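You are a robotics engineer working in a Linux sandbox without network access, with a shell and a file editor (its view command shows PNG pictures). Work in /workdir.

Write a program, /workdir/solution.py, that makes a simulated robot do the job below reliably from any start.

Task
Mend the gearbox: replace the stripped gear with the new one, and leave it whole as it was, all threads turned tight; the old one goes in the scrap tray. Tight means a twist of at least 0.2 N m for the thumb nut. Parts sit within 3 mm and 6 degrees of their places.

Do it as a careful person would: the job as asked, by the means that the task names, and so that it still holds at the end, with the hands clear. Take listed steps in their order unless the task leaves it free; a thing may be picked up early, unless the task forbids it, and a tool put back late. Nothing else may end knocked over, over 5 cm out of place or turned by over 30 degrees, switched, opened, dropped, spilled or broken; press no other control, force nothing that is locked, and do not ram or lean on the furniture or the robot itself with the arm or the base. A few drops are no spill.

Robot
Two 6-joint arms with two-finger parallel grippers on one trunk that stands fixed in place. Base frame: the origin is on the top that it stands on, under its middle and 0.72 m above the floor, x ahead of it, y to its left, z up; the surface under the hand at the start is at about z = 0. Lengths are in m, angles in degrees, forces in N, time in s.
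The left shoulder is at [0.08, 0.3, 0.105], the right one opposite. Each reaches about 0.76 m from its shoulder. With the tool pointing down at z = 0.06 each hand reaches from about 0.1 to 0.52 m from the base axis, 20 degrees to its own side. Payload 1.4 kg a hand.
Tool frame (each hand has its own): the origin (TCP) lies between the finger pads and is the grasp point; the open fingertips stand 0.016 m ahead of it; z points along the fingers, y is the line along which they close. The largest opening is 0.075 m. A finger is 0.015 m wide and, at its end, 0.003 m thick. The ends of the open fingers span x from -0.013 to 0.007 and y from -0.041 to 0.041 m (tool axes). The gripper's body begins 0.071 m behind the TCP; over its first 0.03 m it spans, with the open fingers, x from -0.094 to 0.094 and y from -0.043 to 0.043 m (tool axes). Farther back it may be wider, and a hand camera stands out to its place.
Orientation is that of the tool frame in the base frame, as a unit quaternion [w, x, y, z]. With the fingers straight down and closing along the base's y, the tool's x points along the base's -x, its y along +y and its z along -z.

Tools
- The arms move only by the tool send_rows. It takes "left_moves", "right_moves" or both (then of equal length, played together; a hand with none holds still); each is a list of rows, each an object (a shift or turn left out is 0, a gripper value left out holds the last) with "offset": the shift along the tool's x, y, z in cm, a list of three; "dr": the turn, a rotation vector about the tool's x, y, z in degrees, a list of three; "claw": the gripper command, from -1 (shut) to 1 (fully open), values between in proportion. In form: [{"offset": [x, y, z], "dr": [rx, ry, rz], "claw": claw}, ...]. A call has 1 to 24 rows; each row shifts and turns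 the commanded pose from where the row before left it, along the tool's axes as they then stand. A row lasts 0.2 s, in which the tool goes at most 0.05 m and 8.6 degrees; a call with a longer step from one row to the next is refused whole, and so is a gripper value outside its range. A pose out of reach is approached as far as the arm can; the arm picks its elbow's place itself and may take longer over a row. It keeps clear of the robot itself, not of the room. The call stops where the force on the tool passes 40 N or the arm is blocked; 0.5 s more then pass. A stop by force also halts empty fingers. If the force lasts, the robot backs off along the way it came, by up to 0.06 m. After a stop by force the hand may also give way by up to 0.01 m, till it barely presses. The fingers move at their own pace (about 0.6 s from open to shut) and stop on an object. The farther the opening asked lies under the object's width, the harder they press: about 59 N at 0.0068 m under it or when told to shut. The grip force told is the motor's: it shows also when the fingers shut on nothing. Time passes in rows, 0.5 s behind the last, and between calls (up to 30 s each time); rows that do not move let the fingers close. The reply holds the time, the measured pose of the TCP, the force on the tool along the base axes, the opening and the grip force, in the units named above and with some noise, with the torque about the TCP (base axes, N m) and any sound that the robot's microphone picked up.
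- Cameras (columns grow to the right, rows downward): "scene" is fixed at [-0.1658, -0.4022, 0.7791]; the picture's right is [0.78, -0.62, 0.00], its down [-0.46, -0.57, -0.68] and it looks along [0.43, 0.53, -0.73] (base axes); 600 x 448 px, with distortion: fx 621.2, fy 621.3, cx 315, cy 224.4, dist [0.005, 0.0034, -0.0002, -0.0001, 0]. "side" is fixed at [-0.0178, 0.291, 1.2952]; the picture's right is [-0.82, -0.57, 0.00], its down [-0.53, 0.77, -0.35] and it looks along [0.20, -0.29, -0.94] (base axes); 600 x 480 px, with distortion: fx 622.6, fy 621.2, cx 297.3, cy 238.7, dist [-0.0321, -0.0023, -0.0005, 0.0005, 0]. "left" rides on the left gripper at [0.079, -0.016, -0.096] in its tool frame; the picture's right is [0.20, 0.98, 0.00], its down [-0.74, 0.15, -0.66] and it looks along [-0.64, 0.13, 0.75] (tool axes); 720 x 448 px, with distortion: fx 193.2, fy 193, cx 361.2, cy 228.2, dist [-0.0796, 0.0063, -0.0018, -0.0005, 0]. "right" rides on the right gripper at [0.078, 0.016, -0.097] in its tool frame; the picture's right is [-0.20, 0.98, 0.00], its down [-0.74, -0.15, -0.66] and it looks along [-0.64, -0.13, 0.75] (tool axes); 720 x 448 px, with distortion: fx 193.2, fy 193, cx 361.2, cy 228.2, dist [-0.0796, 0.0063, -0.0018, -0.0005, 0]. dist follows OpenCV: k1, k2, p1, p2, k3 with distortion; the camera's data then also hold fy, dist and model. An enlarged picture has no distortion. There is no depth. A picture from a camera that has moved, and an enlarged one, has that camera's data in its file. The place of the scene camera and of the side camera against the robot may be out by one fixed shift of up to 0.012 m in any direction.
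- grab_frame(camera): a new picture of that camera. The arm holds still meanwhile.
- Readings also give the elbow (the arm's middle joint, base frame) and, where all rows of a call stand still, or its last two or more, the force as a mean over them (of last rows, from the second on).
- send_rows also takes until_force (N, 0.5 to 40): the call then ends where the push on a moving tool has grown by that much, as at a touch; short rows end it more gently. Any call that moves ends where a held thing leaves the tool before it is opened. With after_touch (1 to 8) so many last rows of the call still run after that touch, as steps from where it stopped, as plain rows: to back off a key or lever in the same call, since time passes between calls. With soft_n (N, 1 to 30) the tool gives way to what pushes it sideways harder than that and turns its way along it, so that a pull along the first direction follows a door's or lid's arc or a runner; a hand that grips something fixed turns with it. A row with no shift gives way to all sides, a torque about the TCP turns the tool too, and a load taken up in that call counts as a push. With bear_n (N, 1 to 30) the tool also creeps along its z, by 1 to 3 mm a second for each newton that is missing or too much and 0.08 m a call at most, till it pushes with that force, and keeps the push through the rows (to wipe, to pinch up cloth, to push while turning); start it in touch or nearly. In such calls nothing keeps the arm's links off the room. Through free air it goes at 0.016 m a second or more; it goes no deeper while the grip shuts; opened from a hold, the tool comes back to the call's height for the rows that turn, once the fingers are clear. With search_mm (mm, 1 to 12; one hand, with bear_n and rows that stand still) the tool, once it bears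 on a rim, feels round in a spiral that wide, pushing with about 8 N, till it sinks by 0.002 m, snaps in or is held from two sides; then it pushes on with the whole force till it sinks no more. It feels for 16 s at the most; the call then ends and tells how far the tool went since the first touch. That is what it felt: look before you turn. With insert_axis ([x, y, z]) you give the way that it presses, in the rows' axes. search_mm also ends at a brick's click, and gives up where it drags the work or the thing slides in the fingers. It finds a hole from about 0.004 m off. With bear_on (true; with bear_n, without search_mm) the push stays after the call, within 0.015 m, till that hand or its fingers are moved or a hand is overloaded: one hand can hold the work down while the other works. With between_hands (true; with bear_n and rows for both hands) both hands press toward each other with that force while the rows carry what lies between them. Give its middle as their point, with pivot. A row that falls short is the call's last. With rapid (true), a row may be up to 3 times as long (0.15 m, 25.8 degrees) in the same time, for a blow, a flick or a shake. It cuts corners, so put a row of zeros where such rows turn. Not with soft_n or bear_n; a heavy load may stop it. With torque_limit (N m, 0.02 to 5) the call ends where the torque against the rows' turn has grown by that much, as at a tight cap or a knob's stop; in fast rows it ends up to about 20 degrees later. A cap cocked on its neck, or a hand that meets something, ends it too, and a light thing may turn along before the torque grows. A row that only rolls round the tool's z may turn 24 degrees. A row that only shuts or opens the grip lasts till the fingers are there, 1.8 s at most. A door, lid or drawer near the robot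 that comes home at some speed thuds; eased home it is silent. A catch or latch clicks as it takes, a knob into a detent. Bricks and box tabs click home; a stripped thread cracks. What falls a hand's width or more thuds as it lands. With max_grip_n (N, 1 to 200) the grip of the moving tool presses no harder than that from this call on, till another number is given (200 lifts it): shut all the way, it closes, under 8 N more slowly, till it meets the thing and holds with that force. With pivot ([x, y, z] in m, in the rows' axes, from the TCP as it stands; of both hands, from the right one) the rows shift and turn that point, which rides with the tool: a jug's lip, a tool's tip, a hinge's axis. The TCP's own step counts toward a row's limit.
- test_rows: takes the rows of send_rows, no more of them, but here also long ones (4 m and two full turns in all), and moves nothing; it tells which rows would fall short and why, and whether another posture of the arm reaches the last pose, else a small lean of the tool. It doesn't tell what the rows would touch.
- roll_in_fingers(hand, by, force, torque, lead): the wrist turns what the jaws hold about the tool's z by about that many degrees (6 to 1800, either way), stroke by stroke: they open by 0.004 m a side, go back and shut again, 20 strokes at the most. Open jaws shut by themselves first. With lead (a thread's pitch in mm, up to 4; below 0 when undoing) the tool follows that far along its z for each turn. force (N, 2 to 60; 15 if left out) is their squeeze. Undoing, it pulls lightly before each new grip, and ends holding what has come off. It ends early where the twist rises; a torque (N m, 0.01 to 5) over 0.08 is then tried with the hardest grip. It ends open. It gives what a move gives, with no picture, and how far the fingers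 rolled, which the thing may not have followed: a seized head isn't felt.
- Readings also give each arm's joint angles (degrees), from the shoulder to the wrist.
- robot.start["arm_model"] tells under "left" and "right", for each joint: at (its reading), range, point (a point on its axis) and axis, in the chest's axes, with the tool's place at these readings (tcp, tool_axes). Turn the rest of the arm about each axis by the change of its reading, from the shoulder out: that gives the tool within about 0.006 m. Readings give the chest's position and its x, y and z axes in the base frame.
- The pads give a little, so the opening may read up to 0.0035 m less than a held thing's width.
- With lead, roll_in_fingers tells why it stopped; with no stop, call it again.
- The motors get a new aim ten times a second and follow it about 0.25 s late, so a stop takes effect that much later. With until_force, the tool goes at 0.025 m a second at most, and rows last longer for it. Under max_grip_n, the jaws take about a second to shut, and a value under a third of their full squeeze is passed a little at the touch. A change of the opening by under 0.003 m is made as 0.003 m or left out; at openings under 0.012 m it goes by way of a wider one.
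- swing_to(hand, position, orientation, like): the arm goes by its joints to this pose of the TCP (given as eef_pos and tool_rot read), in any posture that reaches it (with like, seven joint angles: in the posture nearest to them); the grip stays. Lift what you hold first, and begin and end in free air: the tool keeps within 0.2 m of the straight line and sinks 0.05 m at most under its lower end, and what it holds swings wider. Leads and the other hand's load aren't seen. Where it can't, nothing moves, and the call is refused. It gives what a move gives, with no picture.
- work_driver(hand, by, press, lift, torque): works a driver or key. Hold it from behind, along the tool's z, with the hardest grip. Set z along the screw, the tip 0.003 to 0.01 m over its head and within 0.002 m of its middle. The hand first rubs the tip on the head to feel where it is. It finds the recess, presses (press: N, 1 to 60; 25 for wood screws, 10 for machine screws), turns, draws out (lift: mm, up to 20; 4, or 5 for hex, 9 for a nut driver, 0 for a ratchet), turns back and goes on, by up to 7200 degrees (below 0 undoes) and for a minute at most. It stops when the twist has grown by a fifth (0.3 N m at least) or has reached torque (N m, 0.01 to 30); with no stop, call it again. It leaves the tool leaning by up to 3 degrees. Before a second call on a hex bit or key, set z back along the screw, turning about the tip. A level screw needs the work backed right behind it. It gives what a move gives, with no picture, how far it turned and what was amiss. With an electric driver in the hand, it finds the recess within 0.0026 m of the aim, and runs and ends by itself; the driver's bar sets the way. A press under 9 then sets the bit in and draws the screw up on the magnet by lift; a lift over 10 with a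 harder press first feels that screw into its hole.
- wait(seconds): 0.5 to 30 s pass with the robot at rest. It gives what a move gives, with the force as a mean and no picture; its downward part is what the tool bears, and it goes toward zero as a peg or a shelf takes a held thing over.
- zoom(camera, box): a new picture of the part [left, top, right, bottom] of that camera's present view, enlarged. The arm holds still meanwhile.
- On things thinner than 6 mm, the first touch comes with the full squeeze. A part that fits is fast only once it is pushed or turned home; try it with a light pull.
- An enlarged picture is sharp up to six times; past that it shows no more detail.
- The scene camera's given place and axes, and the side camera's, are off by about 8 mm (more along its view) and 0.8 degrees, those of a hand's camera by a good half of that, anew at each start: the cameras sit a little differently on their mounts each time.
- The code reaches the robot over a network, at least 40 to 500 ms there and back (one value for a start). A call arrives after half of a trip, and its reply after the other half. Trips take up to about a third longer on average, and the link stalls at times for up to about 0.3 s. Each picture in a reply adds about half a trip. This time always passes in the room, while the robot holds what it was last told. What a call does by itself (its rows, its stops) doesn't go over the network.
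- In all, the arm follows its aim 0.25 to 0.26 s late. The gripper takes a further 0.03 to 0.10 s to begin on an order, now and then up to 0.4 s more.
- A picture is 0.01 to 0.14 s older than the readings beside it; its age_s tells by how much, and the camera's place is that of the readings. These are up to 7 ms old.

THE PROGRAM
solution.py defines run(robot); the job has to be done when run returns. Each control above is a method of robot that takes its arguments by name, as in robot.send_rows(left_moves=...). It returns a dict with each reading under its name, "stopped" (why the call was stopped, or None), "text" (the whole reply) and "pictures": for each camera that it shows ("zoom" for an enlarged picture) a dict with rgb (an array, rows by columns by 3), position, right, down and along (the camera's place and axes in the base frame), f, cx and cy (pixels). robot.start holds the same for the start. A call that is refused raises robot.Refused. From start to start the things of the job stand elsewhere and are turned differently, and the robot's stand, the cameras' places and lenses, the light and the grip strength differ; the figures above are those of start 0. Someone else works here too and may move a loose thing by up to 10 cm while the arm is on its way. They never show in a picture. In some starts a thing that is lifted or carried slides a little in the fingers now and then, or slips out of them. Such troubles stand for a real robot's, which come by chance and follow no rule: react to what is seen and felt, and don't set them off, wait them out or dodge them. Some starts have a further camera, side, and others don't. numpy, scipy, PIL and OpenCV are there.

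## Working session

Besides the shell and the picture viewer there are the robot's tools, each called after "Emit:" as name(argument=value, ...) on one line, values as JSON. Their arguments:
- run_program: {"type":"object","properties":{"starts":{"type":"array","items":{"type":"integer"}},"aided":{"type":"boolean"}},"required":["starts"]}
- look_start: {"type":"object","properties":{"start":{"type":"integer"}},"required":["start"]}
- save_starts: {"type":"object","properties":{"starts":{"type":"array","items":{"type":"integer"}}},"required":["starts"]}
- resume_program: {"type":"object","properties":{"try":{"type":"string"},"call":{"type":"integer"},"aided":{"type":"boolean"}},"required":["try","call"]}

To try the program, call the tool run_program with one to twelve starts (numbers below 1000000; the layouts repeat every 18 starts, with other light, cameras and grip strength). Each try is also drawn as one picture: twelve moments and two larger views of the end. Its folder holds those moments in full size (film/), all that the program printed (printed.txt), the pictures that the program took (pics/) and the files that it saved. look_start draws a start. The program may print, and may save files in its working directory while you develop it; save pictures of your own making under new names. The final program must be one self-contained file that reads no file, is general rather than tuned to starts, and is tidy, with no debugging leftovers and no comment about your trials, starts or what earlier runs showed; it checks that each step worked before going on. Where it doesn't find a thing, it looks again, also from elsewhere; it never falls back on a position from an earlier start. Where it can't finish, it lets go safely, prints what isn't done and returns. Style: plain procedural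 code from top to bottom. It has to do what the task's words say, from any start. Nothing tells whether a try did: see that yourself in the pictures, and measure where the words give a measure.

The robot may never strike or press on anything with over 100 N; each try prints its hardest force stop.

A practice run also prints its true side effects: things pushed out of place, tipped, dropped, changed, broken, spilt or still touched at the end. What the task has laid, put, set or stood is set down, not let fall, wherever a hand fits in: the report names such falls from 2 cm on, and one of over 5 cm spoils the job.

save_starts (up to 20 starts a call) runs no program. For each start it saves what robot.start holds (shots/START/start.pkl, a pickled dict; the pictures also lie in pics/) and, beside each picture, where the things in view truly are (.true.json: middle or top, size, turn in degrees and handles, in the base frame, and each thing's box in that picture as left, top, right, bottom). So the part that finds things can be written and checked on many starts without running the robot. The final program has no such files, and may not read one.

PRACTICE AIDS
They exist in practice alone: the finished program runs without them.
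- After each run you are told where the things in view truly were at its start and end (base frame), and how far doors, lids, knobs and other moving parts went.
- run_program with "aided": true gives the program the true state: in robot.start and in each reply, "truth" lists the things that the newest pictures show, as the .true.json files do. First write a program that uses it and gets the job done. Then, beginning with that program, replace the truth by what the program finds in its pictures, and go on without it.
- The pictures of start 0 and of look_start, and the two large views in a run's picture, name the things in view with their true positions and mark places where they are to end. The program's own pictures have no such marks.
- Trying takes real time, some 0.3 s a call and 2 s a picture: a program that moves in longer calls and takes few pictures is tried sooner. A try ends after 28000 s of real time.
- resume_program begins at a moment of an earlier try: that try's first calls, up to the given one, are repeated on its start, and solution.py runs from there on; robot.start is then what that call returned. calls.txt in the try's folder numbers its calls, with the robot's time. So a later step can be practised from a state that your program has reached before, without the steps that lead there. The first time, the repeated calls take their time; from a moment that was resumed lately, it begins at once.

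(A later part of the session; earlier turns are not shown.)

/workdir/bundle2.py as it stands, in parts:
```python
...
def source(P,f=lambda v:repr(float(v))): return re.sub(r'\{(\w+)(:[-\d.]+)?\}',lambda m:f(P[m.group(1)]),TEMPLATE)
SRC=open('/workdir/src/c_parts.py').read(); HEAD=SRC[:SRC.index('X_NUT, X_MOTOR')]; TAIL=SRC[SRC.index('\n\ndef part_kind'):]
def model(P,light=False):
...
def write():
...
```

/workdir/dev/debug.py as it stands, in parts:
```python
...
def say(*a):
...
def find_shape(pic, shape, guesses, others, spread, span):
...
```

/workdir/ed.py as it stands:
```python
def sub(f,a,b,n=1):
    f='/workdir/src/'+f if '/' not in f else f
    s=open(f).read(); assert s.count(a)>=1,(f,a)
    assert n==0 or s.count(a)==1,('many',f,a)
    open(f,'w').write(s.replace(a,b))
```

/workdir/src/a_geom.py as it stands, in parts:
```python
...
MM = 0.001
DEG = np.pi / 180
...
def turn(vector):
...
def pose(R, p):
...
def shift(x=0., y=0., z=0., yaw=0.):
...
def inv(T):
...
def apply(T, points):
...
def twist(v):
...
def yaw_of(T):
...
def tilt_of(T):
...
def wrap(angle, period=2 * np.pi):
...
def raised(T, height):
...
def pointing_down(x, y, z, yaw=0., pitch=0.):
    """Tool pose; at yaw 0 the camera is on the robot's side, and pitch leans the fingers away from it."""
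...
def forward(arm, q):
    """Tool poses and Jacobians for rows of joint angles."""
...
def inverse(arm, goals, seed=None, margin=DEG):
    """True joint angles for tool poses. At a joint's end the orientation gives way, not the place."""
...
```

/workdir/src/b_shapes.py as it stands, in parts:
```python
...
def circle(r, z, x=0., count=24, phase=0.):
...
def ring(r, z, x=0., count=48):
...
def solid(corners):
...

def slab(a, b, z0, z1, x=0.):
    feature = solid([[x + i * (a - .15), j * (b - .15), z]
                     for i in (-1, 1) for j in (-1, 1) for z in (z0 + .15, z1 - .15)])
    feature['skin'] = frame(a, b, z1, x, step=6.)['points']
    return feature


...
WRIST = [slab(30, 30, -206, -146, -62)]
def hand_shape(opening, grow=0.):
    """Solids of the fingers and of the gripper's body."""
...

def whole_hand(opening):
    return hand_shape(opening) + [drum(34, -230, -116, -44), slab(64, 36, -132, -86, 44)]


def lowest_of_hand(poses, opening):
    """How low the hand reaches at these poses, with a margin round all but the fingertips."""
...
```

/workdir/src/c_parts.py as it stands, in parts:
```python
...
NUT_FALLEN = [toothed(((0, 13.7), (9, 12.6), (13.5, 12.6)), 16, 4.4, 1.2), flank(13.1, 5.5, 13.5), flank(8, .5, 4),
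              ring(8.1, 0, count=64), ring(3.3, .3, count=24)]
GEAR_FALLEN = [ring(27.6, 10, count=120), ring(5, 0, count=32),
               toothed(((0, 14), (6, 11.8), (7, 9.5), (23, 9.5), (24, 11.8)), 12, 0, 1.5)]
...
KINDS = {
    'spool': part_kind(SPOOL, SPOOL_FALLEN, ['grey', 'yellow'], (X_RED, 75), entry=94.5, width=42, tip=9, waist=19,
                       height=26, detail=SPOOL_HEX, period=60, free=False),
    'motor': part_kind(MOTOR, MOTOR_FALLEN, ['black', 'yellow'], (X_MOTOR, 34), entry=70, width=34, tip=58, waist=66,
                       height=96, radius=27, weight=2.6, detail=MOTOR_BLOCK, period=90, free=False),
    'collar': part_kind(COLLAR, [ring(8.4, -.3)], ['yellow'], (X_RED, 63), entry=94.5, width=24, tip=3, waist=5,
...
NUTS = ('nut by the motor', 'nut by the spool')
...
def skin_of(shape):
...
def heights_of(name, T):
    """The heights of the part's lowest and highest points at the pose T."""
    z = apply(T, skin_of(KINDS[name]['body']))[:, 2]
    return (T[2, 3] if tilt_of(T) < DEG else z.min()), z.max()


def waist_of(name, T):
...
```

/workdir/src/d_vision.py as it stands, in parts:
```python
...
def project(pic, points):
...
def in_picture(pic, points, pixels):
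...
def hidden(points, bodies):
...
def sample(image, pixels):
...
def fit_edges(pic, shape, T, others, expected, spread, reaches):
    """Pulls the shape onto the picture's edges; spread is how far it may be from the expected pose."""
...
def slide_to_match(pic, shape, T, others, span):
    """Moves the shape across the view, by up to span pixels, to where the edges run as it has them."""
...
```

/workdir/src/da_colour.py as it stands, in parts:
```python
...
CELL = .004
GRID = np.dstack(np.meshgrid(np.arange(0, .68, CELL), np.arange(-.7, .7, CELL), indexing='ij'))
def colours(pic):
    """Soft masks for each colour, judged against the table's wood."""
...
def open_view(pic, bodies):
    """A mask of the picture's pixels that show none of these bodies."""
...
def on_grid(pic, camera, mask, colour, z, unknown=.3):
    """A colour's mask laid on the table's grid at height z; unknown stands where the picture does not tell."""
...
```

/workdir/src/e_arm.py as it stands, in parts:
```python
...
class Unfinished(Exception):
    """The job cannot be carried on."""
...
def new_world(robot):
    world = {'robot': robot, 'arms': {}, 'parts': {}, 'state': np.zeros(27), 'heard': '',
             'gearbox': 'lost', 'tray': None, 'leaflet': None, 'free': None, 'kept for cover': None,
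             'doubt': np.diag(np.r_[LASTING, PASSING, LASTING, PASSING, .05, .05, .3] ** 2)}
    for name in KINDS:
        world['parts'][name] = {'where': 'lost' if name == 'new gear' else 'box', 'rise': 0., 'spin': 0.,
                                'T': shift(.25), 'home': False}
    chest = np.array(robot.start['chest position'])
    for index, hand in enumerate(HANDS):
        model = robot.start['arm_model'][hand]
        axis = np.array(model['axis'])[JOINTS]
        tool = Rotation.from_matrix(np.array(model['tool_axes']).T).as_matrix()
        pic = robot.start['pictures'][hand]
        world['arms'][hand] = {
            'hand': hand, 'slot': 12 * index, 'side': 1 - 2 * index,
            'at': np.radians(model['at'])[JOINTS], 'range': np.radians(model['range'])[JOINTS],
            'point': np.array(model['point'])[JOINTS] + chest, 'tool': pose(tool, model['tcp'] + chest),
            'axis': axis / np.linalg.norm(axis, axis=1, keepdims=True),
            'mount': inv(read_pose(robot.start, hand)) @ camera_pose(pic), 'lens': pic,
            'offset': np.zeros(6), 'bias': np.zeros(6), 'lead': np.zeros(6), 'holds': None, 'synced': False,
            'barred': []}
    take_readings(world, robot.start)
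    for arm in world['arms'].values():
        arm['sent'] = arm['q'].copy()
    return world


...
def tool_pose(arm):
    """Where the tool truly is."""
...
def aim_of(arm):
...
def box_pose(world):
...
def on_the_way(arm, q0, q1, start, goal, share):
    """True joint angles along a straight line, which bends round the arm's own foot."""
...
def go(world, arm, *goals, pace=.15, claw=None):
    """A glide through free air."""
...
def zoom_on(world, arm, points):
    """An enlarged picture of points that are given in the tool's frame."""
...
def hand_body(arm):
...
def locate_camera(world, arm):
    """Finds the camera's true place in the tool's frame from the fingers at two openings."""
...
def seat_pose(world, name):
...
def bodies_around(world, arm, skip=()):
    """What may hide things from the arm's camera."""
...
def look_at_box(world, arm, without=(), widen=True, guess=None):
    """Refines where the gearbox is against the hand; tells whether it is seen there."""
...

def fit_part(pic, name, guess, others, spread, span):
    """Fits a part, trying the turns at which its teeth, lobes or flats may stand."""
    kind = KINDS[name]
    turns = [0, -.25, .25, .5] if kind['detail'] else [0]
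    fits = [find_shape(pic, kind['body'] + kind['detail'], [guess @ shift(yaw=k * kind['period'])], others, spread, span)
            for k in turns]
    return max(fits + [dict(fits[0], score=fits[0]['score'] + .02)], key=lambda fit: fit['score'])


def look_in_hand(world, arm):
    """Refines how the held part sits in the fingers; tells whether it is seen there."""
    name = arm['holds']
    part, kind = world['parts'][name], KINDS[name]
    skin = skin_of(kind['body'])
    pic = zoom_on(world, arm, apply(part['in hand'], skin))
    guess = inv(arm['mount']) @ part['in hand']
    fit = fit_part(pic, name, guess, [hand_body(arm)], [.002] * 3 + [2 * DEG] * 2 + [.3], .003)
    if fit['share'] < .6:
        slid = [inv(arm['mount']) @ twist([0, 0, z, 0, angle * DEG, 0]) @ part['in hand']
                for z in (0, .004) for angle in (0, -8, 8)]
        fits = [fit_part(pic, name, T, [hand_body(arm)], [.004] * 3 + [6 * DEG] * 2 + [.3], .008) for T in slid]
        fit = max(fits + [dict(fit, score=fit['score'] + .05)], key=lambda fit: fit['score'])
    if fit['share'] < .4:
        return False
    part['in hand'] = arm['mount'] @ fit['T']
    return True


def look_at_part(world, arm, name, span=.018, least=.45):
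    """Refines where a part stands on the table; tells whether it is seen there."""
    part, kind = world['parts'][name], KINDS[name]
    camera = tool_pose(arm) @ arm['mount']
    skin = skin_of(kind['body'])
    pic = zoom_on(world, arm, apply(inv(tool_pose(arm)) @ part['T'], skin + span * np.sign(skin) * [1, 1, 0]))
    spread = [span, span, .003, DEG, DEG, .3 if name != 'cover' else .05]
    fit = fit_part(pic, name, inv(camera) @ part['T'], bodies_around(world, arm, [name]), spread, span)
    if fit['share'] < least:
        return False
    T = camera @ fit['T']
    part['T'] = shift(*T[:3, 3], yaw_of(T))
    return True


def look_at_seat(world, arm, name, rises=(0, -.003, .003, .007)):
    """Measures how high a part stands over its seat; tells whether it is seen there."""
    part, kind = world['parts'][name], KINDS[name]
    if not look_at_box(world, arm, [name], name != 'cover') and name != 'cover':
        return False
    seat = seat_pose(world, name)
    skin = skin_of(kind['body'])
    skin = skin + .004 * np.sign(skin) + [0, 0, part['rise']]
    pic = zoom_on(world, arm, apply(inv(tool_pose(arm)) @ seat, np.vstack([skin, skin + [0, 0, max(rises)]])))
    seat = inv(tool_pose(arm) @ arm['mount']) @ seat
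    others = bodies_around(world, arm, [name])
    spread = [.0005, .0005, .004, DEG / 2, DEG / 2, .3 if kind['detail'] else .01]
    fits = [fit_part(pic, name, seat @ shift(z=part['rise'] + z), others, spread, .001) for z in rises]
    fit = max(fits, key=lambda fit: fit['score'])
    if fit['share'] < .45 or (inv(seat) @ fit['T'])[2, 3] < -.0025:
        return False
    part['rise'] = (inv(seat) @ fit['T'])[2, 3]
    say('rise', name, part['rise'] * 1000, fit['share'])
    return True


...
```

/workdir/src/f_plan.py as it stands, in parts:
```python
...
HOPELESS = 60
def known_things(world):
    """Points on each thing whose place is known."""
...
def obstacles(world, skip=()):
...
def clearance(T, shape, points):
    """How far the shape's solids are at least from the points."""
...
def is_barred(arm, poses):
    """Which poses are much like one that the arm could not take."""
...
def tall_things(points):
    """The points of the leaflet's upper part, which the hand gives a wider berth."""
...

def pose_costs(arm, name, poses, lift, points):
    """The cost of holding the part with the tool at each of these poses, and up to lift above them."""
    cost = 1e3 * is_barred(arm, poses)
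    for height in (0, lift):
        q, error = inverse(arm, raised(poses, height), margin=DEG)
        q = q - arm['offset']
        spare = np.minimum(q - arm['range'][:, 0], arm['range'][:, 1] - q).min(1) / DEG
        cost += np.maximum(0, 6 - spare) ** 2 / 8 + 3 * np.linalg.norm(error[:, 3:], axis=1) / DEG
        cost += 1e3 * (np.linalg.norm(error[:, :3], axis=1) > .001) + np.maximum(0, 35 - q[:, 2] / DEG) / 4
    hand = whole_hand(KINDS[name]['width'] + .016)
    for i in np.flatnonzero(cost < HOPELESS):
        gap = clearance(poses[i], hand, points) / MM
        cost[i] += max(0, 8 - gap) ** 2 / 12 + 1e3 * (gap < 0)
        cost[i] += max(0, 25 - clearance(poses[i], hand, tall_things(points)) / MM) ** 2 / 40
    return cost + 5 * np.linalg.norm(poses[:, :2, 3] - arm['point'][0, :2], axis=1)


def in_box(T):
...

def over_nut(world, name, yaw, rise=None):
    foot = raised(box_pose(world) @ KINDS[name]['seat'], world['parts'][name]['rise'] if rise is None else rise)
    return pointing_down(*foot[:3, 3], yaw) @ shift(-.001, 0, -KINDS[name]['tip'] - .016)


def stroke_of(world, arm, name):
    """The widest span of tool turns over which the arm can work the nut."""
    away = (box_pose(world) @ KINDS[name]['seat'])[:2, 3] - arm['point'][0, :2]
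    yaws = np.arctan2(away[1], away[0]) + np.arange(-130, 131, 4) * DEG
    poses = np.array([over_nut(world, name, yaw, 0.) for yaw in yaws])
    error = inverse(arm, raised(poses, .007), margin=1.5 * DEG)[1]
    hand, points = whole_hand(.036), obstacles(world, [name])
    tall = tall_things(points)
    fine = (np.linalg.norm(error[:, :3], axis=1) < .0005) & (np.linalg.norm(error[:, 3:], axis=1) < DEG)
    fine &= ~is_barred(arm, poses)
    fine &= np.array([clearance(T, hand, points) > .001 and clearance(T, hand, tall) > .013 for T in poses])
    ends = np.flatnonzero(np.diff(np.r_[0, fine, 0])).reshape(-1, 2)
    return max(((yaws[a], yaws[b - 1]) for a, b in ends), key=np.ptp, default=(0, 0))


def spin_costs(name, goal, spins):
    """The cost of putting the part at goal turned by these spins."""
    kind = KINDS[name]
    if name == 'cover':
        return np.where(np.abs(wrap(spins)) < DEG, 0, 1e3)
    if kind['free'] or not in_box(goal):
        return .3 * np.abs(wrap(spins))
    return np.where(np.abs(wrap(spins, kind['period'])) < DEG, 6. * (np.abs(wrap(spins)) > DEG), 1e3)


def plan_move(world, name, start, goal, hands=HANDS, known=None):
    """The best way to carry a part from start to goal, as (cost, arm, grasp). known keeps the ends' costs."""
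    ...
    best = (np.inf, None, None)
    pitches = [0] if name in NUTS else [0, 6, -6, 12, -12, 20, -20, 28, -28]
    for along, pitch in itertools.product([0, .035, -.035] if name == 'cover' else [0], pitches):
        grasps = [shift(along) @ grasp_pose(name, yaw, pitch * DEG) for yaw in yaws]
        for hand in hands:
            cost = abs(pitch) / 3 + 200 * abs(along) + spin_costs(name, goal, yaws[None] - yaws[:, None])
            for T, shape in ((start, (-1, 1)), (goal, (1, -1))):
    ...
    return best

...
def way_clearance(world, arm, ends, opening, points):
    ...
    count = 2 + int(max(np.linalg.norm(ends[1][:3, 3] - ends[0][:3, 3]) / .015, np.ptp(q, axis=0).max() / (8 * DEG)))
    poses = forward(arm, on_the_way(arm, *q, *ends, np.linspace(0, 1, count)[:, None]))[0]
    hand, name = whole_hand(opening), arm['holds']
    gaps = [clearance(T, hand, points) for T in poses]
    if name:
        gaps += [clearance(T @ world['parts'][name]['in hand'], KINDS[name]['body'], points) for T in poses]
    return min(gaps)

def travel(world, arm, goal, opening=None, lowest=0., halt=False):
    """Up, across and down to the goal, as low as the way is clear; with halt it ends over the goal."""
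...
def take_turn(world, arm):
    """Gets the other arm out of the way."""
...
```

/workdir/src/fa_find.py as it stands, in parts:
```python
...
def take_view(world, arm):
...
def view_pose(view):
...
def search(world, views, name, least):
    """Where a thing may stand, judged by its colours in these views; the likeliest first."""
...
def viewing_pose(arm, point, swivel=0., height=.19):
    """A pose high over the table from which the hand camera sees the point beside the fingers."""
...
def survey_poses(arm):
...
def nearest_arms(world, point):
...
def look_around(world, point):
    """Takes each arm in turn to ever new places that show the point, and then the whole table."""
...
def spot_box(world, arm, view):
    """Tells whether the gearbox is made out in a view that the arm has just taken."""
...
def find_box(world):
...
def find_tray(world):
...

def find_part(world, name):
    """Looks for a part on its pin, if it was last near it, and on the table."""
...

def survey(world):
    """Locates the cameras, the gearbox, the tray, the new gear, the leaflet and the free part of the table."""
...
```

```bash
cd /workdir; python - <<'E'
from ed import sub
sub('b_shapes.py','''def slab(a, b''','''def rim(r, *levels):
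    """Outermost points that hide nothing, such as the tips of teeth."""
    return {'skin': np.vstack([circle(r, z, count=30) for z in levels]) * MM}


def slab(a, b''')
sub('c_parts.py','''ring(8.1, 0, count=64), ring(3.3, .3, count=24)]''','''ring(8.1, 0, count=64), ring(3.3, .3, count=24), rim(13.5, 4.4, 14.4)]''')
sub('c_parts.py','''GEAR_FALLEN = [ring(27.6, 10, count=120), ring(5, 0, count=32),''','''GEAR_FALLEN = [ring(27.6, 10, count=120), ring(5, 0, count=32), rim(31.8, 10, 19),''')
sub('c_parts.py','''    z = apply(T, skin_of(KINDS[name]['body']))[:, 2]''','''    z = apply(T, skin_of(KINDS[name]['body'] + KINDS[name]['fallen']))[:, 2]''')

# ---- planning
sub('f_plan.py','''def whole_hand(opening):
    return hand_shape(opening) + [slab(36, 38, -150, -68, 88)]
''','''def hand_clearance(T, q, hand, points):
    """The same for the hand's solids and the wrist's motor, whose side depends on the last joint."""
    return min(clearance(T, hand, points), clearance(T @ shift(-.044, yaw=q[5]), WRIST, points))
''')
s=open('src/f_plan.py').read()
a=s.index('def pose_costs'); b=s.index('def over_nut')
s=s[:a]+'''def pose_costs(arm, poses, opening, lift, points, floor=0.):
    """The cost of having the tool at each of these poses, and up to lift above them."""
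    cost = 1e3 * (is_barred(arm, poses) | (lowest_of_hand(poses, opening) < floor))
    for height in (lift, 0):
        q, error = inverse(arm, raised(poses, height), margin=DEG)
        q = q - arm['offset']
        spare = np.minimum(q - arm['range'][:, 0], arm['range'][:, 1] - q).min(1) / DEG
        cost += np.maximum(0, 6 - spare) ** 2 / 8 + 3 * np.linalg.norm(error[:, 3:], axis=1) / DEG
        cost += 1e3 * (np.linalg.norm(error[:, :3], axis=1) > .001) + np.maximum(0, 35 - q[:, 2] / DEG) / 4
    hand, tall = whole_hand(opening), tall_things(points)
    for i in np.flatnonzero(cost < HOPELESS):
        gap = hand_clearance(poses[i], q[i], hand, points) / MM
        cost[i] += max(0, 8 - gap) ** 2 / 12 + 1e3 * (gap < 0)
        cost[i] += max(0, 35 - hand_clearance(poses[i], q[i], hand, tall) / MM) ** 2 / 70
    return cost + 5 * np.linalg.norm(poses[:, :2, 3] - arm['point'][0, :2], axis=1)


def on_pin(world, name, T):
    """Whether the pose is on the way down to the part's own seat."""
    place = (inv(seat_pose(world, name)) @ T)[:3, 3]
    return np.linalg.norm(place[:2]) < .004 and place[2] > -.004


def end_costs(world, arm, name, T, grasps):
    """The cost of each grasp where the part is taken or put, at T."""
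    kind, poses = KINDS[name], T @ np.array(grasps)
    opening, points = kind['width'] + .016, obstacles(world, [name])
    if np.linalg.norm(T[:2, 3] - arm['point'][0, :2]) > .64:
        return np.full(len(poses), 1e3)
    if not on_pin(world, name, T):
        return pose_costs(arm, poses, opening, .03, points, heights_of(name, T)[0] - .001)
    if name in NUTS:
        return np.full(len(poses), 20 / (np.ptp(stroke_of(world, arm, name)) + .01))
    across = 1.5 * (poses[:, :2, 0] @ box_pose(world)[:2, 0]) ** 2
    return pose_costs(arm, poses, opening, kind['entry'] - kind['seat'][2, 3] + .012, points) + across


'''+s[b:]
open('src/f_plan.py','w').write(s)
sub('f_plan.py','''    error = inverse(arm, raised(poses, .007), margin=1.5 * DEG)[1]''','''    joints, error = inverse(arm, raised(poses, .007), margin=1.5 * DEG)''')
sub('f_plan.py','''    fine &= np.array([clearance(T, hand, points) > .001 and clearance(T, hand, tall) > .013 for T in poses])''',
'''    fine &= np.array([hand_clearance(T, q, hand, points) > .001 and hand_clearance(T, q, hand, tall) > .015
                      for T, q in zip(poses, joints)])''')
sub('f_plan.py','def spin_costs(name, goal, spins):','def spin_costs(world, name, goal, spins):')
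sub('f_plan.py',"if kind['free'] or not in_box(goal):","if kind['free'] or not on_pin(world, name, goal):")
sub('f_plan.py','''    pitches = [0] if name in NUTS else [0, 6, -6, 12, -12, 20, -20, 28, -28]
''','''    pitches = [0, 6, -6, 12, -12, 20, -20, 28, -28, 36, 44]
    if on_pin(world, name, start) or on_pin(world, name, goal):
        pitches = pitches[:1 if name in NUTS else -2]
''')
sub('f_plan.py','spin_costs(name, goal, yaws[None]','spin_costs(world, name, goal, yaws[None]')
sub('f_plan.py','spin_costs(name, goal, spins)\n    return','spin_costs(world, name, goal, spins)\n    return')
sub('f_plan.py','''    poses = forward(arm, on_the_way(arm, *q, *ends, np.linspace(0, 1, count)[:, None]))[0]
    hand, name = whole_hand(opening), arm['holds']
    gaps = [clearance(T, hand, points) for T in poses]
    if name:
        gaps += [clearance(T @ world['parts'][name]['in hand'], KINDS[name]['body'], points) for T in poses]
    return min(gaps)''','''    joints = on_the_way(arm, *q, *ends, np.linspace(0, 1, count)[:, None])
    poses, hand, name = forward(arm, joints)[0], whole_hand(opening), arm['holds']
    gaps = [hand_clearance(T, q, hand, points) for T, q in zip(poses, joints)] + list(lowest_of_hand(poses, opening))
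    for T in poses @ world['parts'][name]['in hand'] if name else []:
        gaps += [clearance(T, KINDS[name]['body'], points), heights_of(name, T)[0]]
    return min(gaps)''')
E
time python plansim.py 0 1 2 3 4 5 6 7 8 > /tmp/p1.txt & time python plansim.py 9 10 11 12 13 14 15 16 17 > /tmp/p2.txt; wait; cat /tmp/p1.txt /tmp/p2.txt
```

```text
0 spoo R6/0 | moto L10/-6 | coll R6/0 | mot L8/0(243) | spo R8/0(243) | cove R13/12 | spac R7/0 | blue L8/0 | stri R7/0 | new  R4/0 35s
1 spoo L4/0 | moto L6/0 | coll L4/0 | mot L7/0(252) | spo L10/0(252) | cove L7/0 | spac L5/0 | blue L7/0 | stri L3/0 | new  L4/0 24s
2 spoo R4/0 | moto L6/0 | coll R5/0 | mot L8/0(260) | spo R7/0(252) | cove L7/0 | spac L5/0 | blue L6/0 | stri L4/0 | new  R4/0 21s
3 spoo R4/0 | moto L9/0 | coll R4/0 | mot L7/0(243) | spo R7/0(252) | cove R6/0 | spac R5/0 | blue R7/0 | stri L4/0 | new  R3/0 21s
4 spoo R5/0 | moto R8/0 | coll R8/0 | mot R8/0(243) | spo R8/0(243) | cove R7/0 | spac R5/0 | blue R6/0 | stri R12/-20 | new  R3/0 26s
5 spoo R4/0 | moto L8/0 | coll R4/0 | mot L17/0(80) | spo R15/0(96) | cove R10/0 | spac R6/0 | blue L8/0 | stri L3/0 | new  R3/0 23s
6 spoo R4/0 | moto L8/0 | coll R5/0 | mot L7/0(252) | spo R8/0(252) | cove R7/0 | spac R5/0 | blue L6/0 | stri L4/0 | new  R3/0 22s
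7 spoo R4/0 | moto L8/0 | coll R5/0 | mot L8/0(243) | spo R8/0(252) | cove L7/0 | spac R5/0 | blue R6/0 | stri L3/0 | new  R3/0 19s
8 spoo R5/0 | moto L11/-6 | coll R5/0 | mot L19/0(71) | spo R8/0(243) | cove L6/0 | spac L6/0 | blue L7/0 | stri L4/0 | new  L8/0 24s
9 spoo R4/0 | moto R9/-6 | coll R5/0 | mot L7/0(243) | spo R9/0(252) | cove R7/0 | spac R6/0 | blue R7/0 | stri L5/0 | new  R4/0 24s
10 spoo R5/0 | moto L7/0 | coll R5/0 | mot L7/0(252) | spo R8/0(252) | cove R9/0 | spac R5/0 | blue L6/0 | stri L3/0 | new  R3/0 24s
11 spoo R5/0 | moto L10/0 | coll R5/0 | mot L14/0(99) | spo R7/0(243) | cove L8/0 | spac L6/0 | blue L6/0 | stri L4/0 | new  R4/0 22s
12 spoo R5/0 | moto R10/-6 | coll R7/0 | mot L7/0(243) | spo R8/0(243) | cove R7/0 | spac R6/0 | blue R7/0 | stri L11/-20 | new  R3/0 30s
13 spoo R5/0 | moto L8/0 | coll R4/0 | mot L15/0(96) | spo R7/0(243) | cove L7/0 | spac R5/0 | blue L7/0 | stri L3/0 | new  R3/0 22s
14 spoo R4/0 | moto R10/-6 | coll R5/0 | mot R13/0(120) | spo R7/0(243) | cove R8/0 | spac R6/0 | blue R6/0 | stri R215/-20 | via:stri R14/0 | new  R3/0 28s
15 spoo L4/0 | moto L5/0 | coll L4/0 | mot L7/0(260) | spo L9/0(243) | cove L7/0 | spac L5/0 | blue L6/0 | stri L3/0 | new  L4/0 23s
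16 spoo L5/0 | moto L7/0 | coll L5/0 | mot L7/0(252) | spo R8/0(243) | cove L7/0 | spac L6/0 | blue R7/0 | stri L3/0 | new  R5/0 21s
17 spoo L4/0 | moto L6/0 | coll L4/0 | mot L8/0(243) | spo L7/0(252) | cove L8/0 | spac L5/0 | blue L7/0 | stri L3/0 | new  L4/0 15s
real	3m29.853s
user	3m26.768s
sys	0m0.310s

real	3m37.298s
user	3m33.412s
sys	0m0.240s
```

```bash
cd /workdir; python - <<'E'
from ed import sub
sub('e_arm.py',"""'T': shift(.25), 'home': False}""","""'T': shift(.25), 'placed': None, 'blocked': 0}""")
sub('e_arm.py','''def fit_part(pic, name, guess, others, spread, span):
    """Fits a part, trying the turns at which its teeth, lobes or flats may stand."""
    kind = KINDS[name]
    turns = [0, -.25, .25, .5] if kind['detail'] else [0]
    fits = [find_shape(pic, kind['body'] + kind['detail'], [guess @ shift(yaw=k * kind['period'])], others, spread, span)
            for k in turns]
''','''def part_shape(name, fallen):
    return KINDS[name]['body'] + KINDS[name]['detail'] + KINDS[name]['fallen'] * int(fallen)


def fit_part(pic, name, guess, others, spread, span, fallen=False):
    """Fits a part, trying the turns at which its teeth, lobes or flats may stand."""
    period = KINDS[name]['period']
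    turns = [0, -.25, .25, .5] if KINDS[name]['detail'] or fallen and period < np.pi else [0]
    fits = [find_shape(pic, part_shape(name, fallen), [guess @ shift(yaw=k * period)], others, spread, span)
            for k in turns]
''')
s=open('src/e_arm.py').read()
a=s.index('def look_in_hand'); b=s.index('def look_at_seat')
s=s[:a]+'''def look_in_hand(world, arm):
    """Refines how the held part sits in the fingers; tells whether it is seen there."""
    name = arm['holds']
    part, others = world['parts'][name], [hand_body(arm)]
    pic = zoom_on(world, arm, apply(part['in hand'], skin_of(KINDS[name]['body'])))
    guess, fallen = inv(arm['mount']) @ part['in hand'], tilt_of(part['in hand']) < 145 * DEG
    fit = fit_part(pic, name, guess, others, [.002] * 3 + [2 * DEG] * 2 + [.3], .003, fallen)
    if fit['share'] < .6:
        slid = [inv(arm['mount']) @ twist([0, 0, z, 0, angle * DEG, 0]) @ part['in hand']
                for z in (0, .004) for angle in (0, -8, 8)]
        fits = [fit_part(pic, name, T, others, [.004] * 3 + [6 * DEG] * 2 + [.3], .008, fallen) for T in slid]
        fit = max(fits + [dict(fit, score=fit['score'] + .05)], key=lambda fit: fit['score'])
    if fit['share'] < .4:
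        return False
    part['in hand'] = arm['mount'] @ fit['T']
    return True


def upright(T):
    return shift(*T[:3, 3], yaw_of(T))


def is_tipped(T):
    return tilt_of(T) > DEG


def look_at_part(world, arm, name, span=.018):
    """Refines where a loose part is; tells whether it is seen there."""
    part, tipped = world['parts'][name], is_tipped(world['parts'][name]['T'])
    camera = tool_pose(arm) @ arm['mount']
    skin = skin_of(KINDS[name]['body'])
    skin = skin + span * np.sign(skin - KINDS[name]['waist']) * [1, 1, tipped]
    pic = zoom_on(world, arm, apply(inv(tool_pose(arm)) @ part['T'], skin))
    spread = [span / 2] * 3 + [3 * DEG] * 2 if tipped else [span, span, .003, DEG, DEG]
    fit = fit_part(pic, name, inv(camera) @ part['T'], bodies_around(world, arm, [name]),
                   spread + [.05 if name == 'cover' else .3], span, tipped)
    if fit['share'] < (.4 if tipped else .45):
        return False
    part['T'] = camera @ fit['T'] if tipped else upright(camera @ fit['T'])
    return True


'''+s[b:]
open('src/e_arm.py','w').write(s)

s=open('src/fa_find.py').read()
a=s.index('def find_part'); b=s.index('def survey(')
s=s[:a]+s[b:]
a=s.index('def survey(')
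s=s[:a]+'''def tour_of_table(world):
    views = []
    for arm in world['arms'].values():
        take_turn(world, arm)
        for T in survey_poses(arm):
            travel(world, arm, T, lowest=.18)
            views.append(take_view(world, arm))
    return views


def map_table(world, views):
    """Notes the leaflet, the tray and the free part of the table."""
    for name, least in (('leaflet', .6), ('tray', .7)):
        world[name] = next(iter(search(world, views, name, least)), world[name])
    if world['tray'] is None:
        find_tray(world)
    table = [on_grid(view['pic'], view_pose(view), open_view(view['pic'], view['hiding']), 'table', 0) for view in views]
    free = cv2.medianBlur((np.max(table, axis=0) > .6).astype(np.uint8), 5)
    world['free'] |= (free > 0) & (np.abs(GRID[..., 1]) < .52) & (GRID[..., 0] > .05)


def survey(world):
    """Locates the cameras, the gearbox, the new gear and what else is on the table."""
    for arm in world['arms'].values():
        start = aim_of(arm)
        go(world, arm, pointing_down(start[0, 3] - .01, start[1, 3], .175, 0, .2), survey_poses(arm)[0])
        locate_camera(world, arm)
    views = tour_of_table(world)
    for T in search(world, views, 'gearbox', .47)[:1]:
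        world['state'][24:] = *T[:2, 3], yaw_of(T)
    for arm in nearest_arms(world, box_pose(world)[:3, 3]):
        take_turn(world, arm)
        for swivel in (0, 35 * DEG, -35 * DEG):
            go(world, arm, viewing_pose(arm, box_pose(world)[:3, 3], swivel))
            views.append(take_view(world, arm))
            if not (swivel and world['gearbox'] == 'found' and look_at_box(world, arm)):
                spot_box(world, arm, views[-1])
    if world['gearbox'] == 'lost':
        find_box(world)
    map_table(world, views)
    for T in search(world, views, 'new gear', .7)[:1]:
        world['parts']['new gear'].update(where='table', T=T)
'''
open('src/fa_find.py','w').write(s)
sub('e_arm.py',"'free': None,","'free': np.zeros(GRID.shape[:2], bool),\n            ")

open('src/fb_lost.py','w').write('''

# ---------------------------------------------------------------- finding a part that has fallen or been moved

def size_of(name):
    return max(KINDS[name]['height'], KINDS[name]['girth'])


def likely_places(world, view, name, near):
    """Where the view shows something of the part's colour and size; the clearest and nearest first."""
    if name == 'cover':
        return search(world, [view], name, .5)
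    pic, camera, things = view['pic'], view_pose(view), known_things(world)
    alike = [other for other in things
             if other == 'leaflet' or other in KINDS and other != 'cover' and ('gear' in other) == ('gear' in name)]
    size, scores = KINDS[name]['girth'] / CELL, 0
    for masked in (things, alike):
        mask = open_view(pic, view['hiding'] + [([solid(things[other] / MM) for other in masked], inv(camera))])
        layer = sum(on_grid(pic, camera, mask, colour, .01, 0.) for colour in KINDS[name]['colours']).clip(0, 1)
        patches = cv2.GaussianBlur(layer, (0, 0), .25 * size) - 1.5 * cv2.GaussianBlur(layer, (0, 0), .9 * size)
        scores = np.maximum(scores, patches)
    ranks, places = scores - .5 * np.linalg.norm(GRID - near[:2], axis=2) - 9 * (scores < .08), []
    while len(places) < 3 and ranks.max() > -1:
        cell = np.unravel_index(ranks.argmax(), ranks.shape)
        say('  spot', name, 'p%d' % pic.get('n', 0), '%.2f' % scores[cell], GRID[cell] * 1000)
        places.append(shift(*GRID[cell], .01))
        ranks[np.linalg.norm(GRID - GRID[cell], axis=2) < .03] = -9
    return places


def colour_share(view, name, T, others):
    """How much of what would show of the part at T has its colour."""
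    pic, body = view['pic'], [(KINDS[name]['body'], inv(view_pose(view)) @ T)]
    steps = np.linspace(-1, 1, 21) * max(size_of(name), KINDS[name]['radius'])
    points = waist_of(name, body[0][1]) + [[x, y, 0] for x in steps for y in steps]
    pixels = project(pic, points)
    shown = in_picture(pic, points, pixels) & hidden(9 * points, body) & ~hidden(points, others)
    tint = sum(sample(colours(pic)[colour], pixels[None])[0] for colour in KINDS[name]['colours'])
    return tint.clip(0, 1)[shown].sum() / (shown.sum() + 1)


def attitudes(name, yaw):
    """The ways in which a part may have come to rest."""
    if name == 'cover':
        return [turn([0, 0, yaw + flip]) @ turn(np.array(lean) * DEG) for flip in (0, np.pi)
                for lean in ((0, 0, 0), (0, 8, 0), (0, -8, 0), (0, 18, 0), (0, -18, 0), (20, 0, 0), (-20, 0, 0))]
    tilts = {'motor': (0, 62, 93, 120), 'collar': (0, 30, 60, 90), 'spacer': (0, 30, 60, 90)}
    return [turn([0, 0, bearing]) @ turn([0, tilt * DEG, 0])
            for tilt in tilts.get(name, (0, 28, 58, 90, 122, 152, 180))
            for bearing in np.linspace(0, 2 * np.pi, 2 + round((24 if name == 'motor' else 12) * np.sin(tilt * DEG)))[1:]]


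def levelled(name, T):
    """The nearest pose in which the part stands or lies flat."""
    about = np.cross([0, 0, 1], T[:3, 2])
    R = turn(-about / (np.linalg.norm(about) + 1e-12) * wrap(tilt_of(T), np.pi / 2))
    return shift(*waist_of(name, T)) @ pose(R, [0, 0, 0]) @ shift(*-waist_of(name, T)) @ T


def turned_over(name, T):
    return T @ shift(z=KINDS[name]['height']) @ twist([0, 0, 0, np.pi, 0, 0])


def fit_any_way(pic, camera, name, place, others, supports):
    """Fits of the part however it lies on the line of sight to place, on one of these supports; the best first."""
    kind, shape, eye = KINDS[name], part_shape(name, True), camera[:3, 3]
    rough = []
    for support, R in itertools.product(supports, attitudes(name, yaw_of(place))):
        T = pose(R, -R @ kind['waist'])
        waist = eye + (place[:3, 3] - eye) * (support - heights_of(name, T)[0] - eye[2]) / (place[2, 3] - eye[2])
        T = inv(camera) @ shift(*waist) @ T
        T = slide_to_match(pic, shape, T, others, (.006 + .2 * size_of(name)) * pic['f'] / max(.08, T[2, 3]))
        rough.append(fit_edges(pic, shape, T, others, T, [.006] * 3 + [.3] * 3, (12, 6)))
    fits = []
    for fit in sorted(rough, key=lambda fit: -fit['score'])[:5]:
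        for T in [camera @ fit['T']] + [turned_over(name, camera @ fit['T'])] * (name != 'cover'):
            fits += [fit_part(pic, name, inv(camera) @ guess, others, [.006] * 3 + [leeway] * 2 + [.2], .004, True)
                     for guess, leeway in ((T, .2), (levelled(name, T), .03))]
    for fit in fits:
        fit['pose'] = camera @ fit['T']
        flat = abs(wrap(tilt_of(fit['pose']), np.pi / 2)) < 4 * DEG
        fit['merit'] = (fit['score'] - .3) * fit['good'] / max(fit['share'], .01) * (1.1 if flat else 1)
    return sorted(fits, key=lambda fit: -fit['merit'])


def close_look(world, name, point, side):
    """The arm and the pose for seeing close up what lies at point, if possible from this side."""
    points, best = obstacles(world), (HOPELESS, None, None)
    things = [solid(thing / MM) for thing in known_things(world).values()]
    choices = np.array(list(itertools.product(np.arange(0, 360, 30) * DEG, np.array([0, 15, 30]) * DEG,
                                              np.arange(0, .13, .025))))
    poses = np.array([pointing_down(*point[:2], 0, yaw, pitch) @ shift(-.01, 0, -.03 - height - size_of(name))
                      for yaw, pitch, height in choices])
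    for arm in world['arms'].values():
        cost = pose_costs(arm, raised(poses, -size_of(name)), .075, size_of(name), points, -1.)
        cost += 10 * choices[:, 1] + 100 * choices[:, 2] - 3 * np.cos(choices[:, 0] - side)
        for i in np.flatnonzero(cost < best[0]):
            back = inv(poses[i] @ arm['mount'])
            cost[i] += 10 * hidden(apply(back, point[None]), [(things, back)])[0]
        best = min(best, (cost.min(), arm, poses[cost.argmin()]), key=lambda look: look[0])
    return best[1:]


def examine(world, name, point, side):
    """Looks close up for the part near this point; tells whether it is found."""
    arm, T = close_look(world, name, point, side)
    if arm is None:
        return False
    take_turn(world, arm)
    travel(world, arm, T, .075, size_of(name) + .04)
    view, others, things = take_view(world, arm), bodies_around(world, arm, [name]), obstacles(world, ['leaflet', 'tray'])
    for place in likely_places(world, view, name, point)[:2]:
        if np.linalg.norm(place[:2, 3] - point[:2]) > .07:
            continue
        reach = max(KINDS[name]['radius'], .6 * size_of(name)) + .012
        pic = zoom_on(world, arm, apply(inv(tool_pose(arm)), place[:3, 3] + reach * np.vstack([np.eye(3), -np.eye(3)])))
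        by_box = (np.abs(apply(inv(box_pose(world)), place[:3, 3])[:2]) < [.17, .08]).all()
        fits = fit_any_way(pic, view_pose(view), name, place, others, (0, .018, .04, .062) if by_box else (0,))
        note_examined(world, name, view, pic, place, others, by_box, fits)
        for fit in fits:
            T = fit['pose']
            if fit['share'] < .45 or fit['merit'] < max(20, .6 * fits[0]['merit']) or heights_of(name, T)[0] < -.012:
                continue
            if clearance(T, KINDS[name]['body'], things) > -.005 and colour_share(view, name, T, others) > .25:
                T = turned_over(name, T) if name in ('collar', 'spacer') and T[2, 2] < 0 else T
                world['parts'][name].update(where='table', T=upright(T) if tilt_of(T) < 5 * DEG else T)
                say('FOUND', name, T[:3, 3] * 1000, tilt_of(T) / DEG, fit['share'], fit['merit'])
                return True
    return False


def is_on_its_pin(world, arm, name):
    part, kind = world['parts'][name], KINDS[name]
    part['rise'] = 0.
    if not look_at_seat(world, arm, name, np.arange(0, kind['entry'] - kind['seat'][2, 3], .004)):
        return False
    T = raised(seat_pose(world, name), part['rise'])
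    return colour_share(take_view(world, arm), name, T, bodies_around(world, arm, [name])) > .3


def find_part(world, name):
    """Looks for a part on its pin, if it was last near it, and then all over the table."""
    part = world['parts'][name]
    last, examined = part['T'][:3, 3], []
    over_pin = np.linalg.norm(apply(inv(seat_pose(world, name)), last)[:2]) < .02
    if part['placed'] == 'table' and examine(world, name, waist_of(name, part['T']) * [1, 1, 0] + [0, 0, .01], 0):
        return
    for arm in look_around(world, last):
        if over_pin and is_on_its_pin(world, arm, name):
            part['where'] = 'box'
            return
        look_at_box(world, arm)
        for T in likely_places(world, take_view(world, arm), name, last)[:2]:
            times = sum(np.linalg.norm(T[:3, 3] - point) < .03 for point in examined)
            examined.append(T[:3, 3])
            if times < 3 and examine(world, name, T[:3, 3], 2.1 * times):
                return
    raise Unfinished('the %s is not to be found' % name)
''')
E
```

```text
(no output)
```

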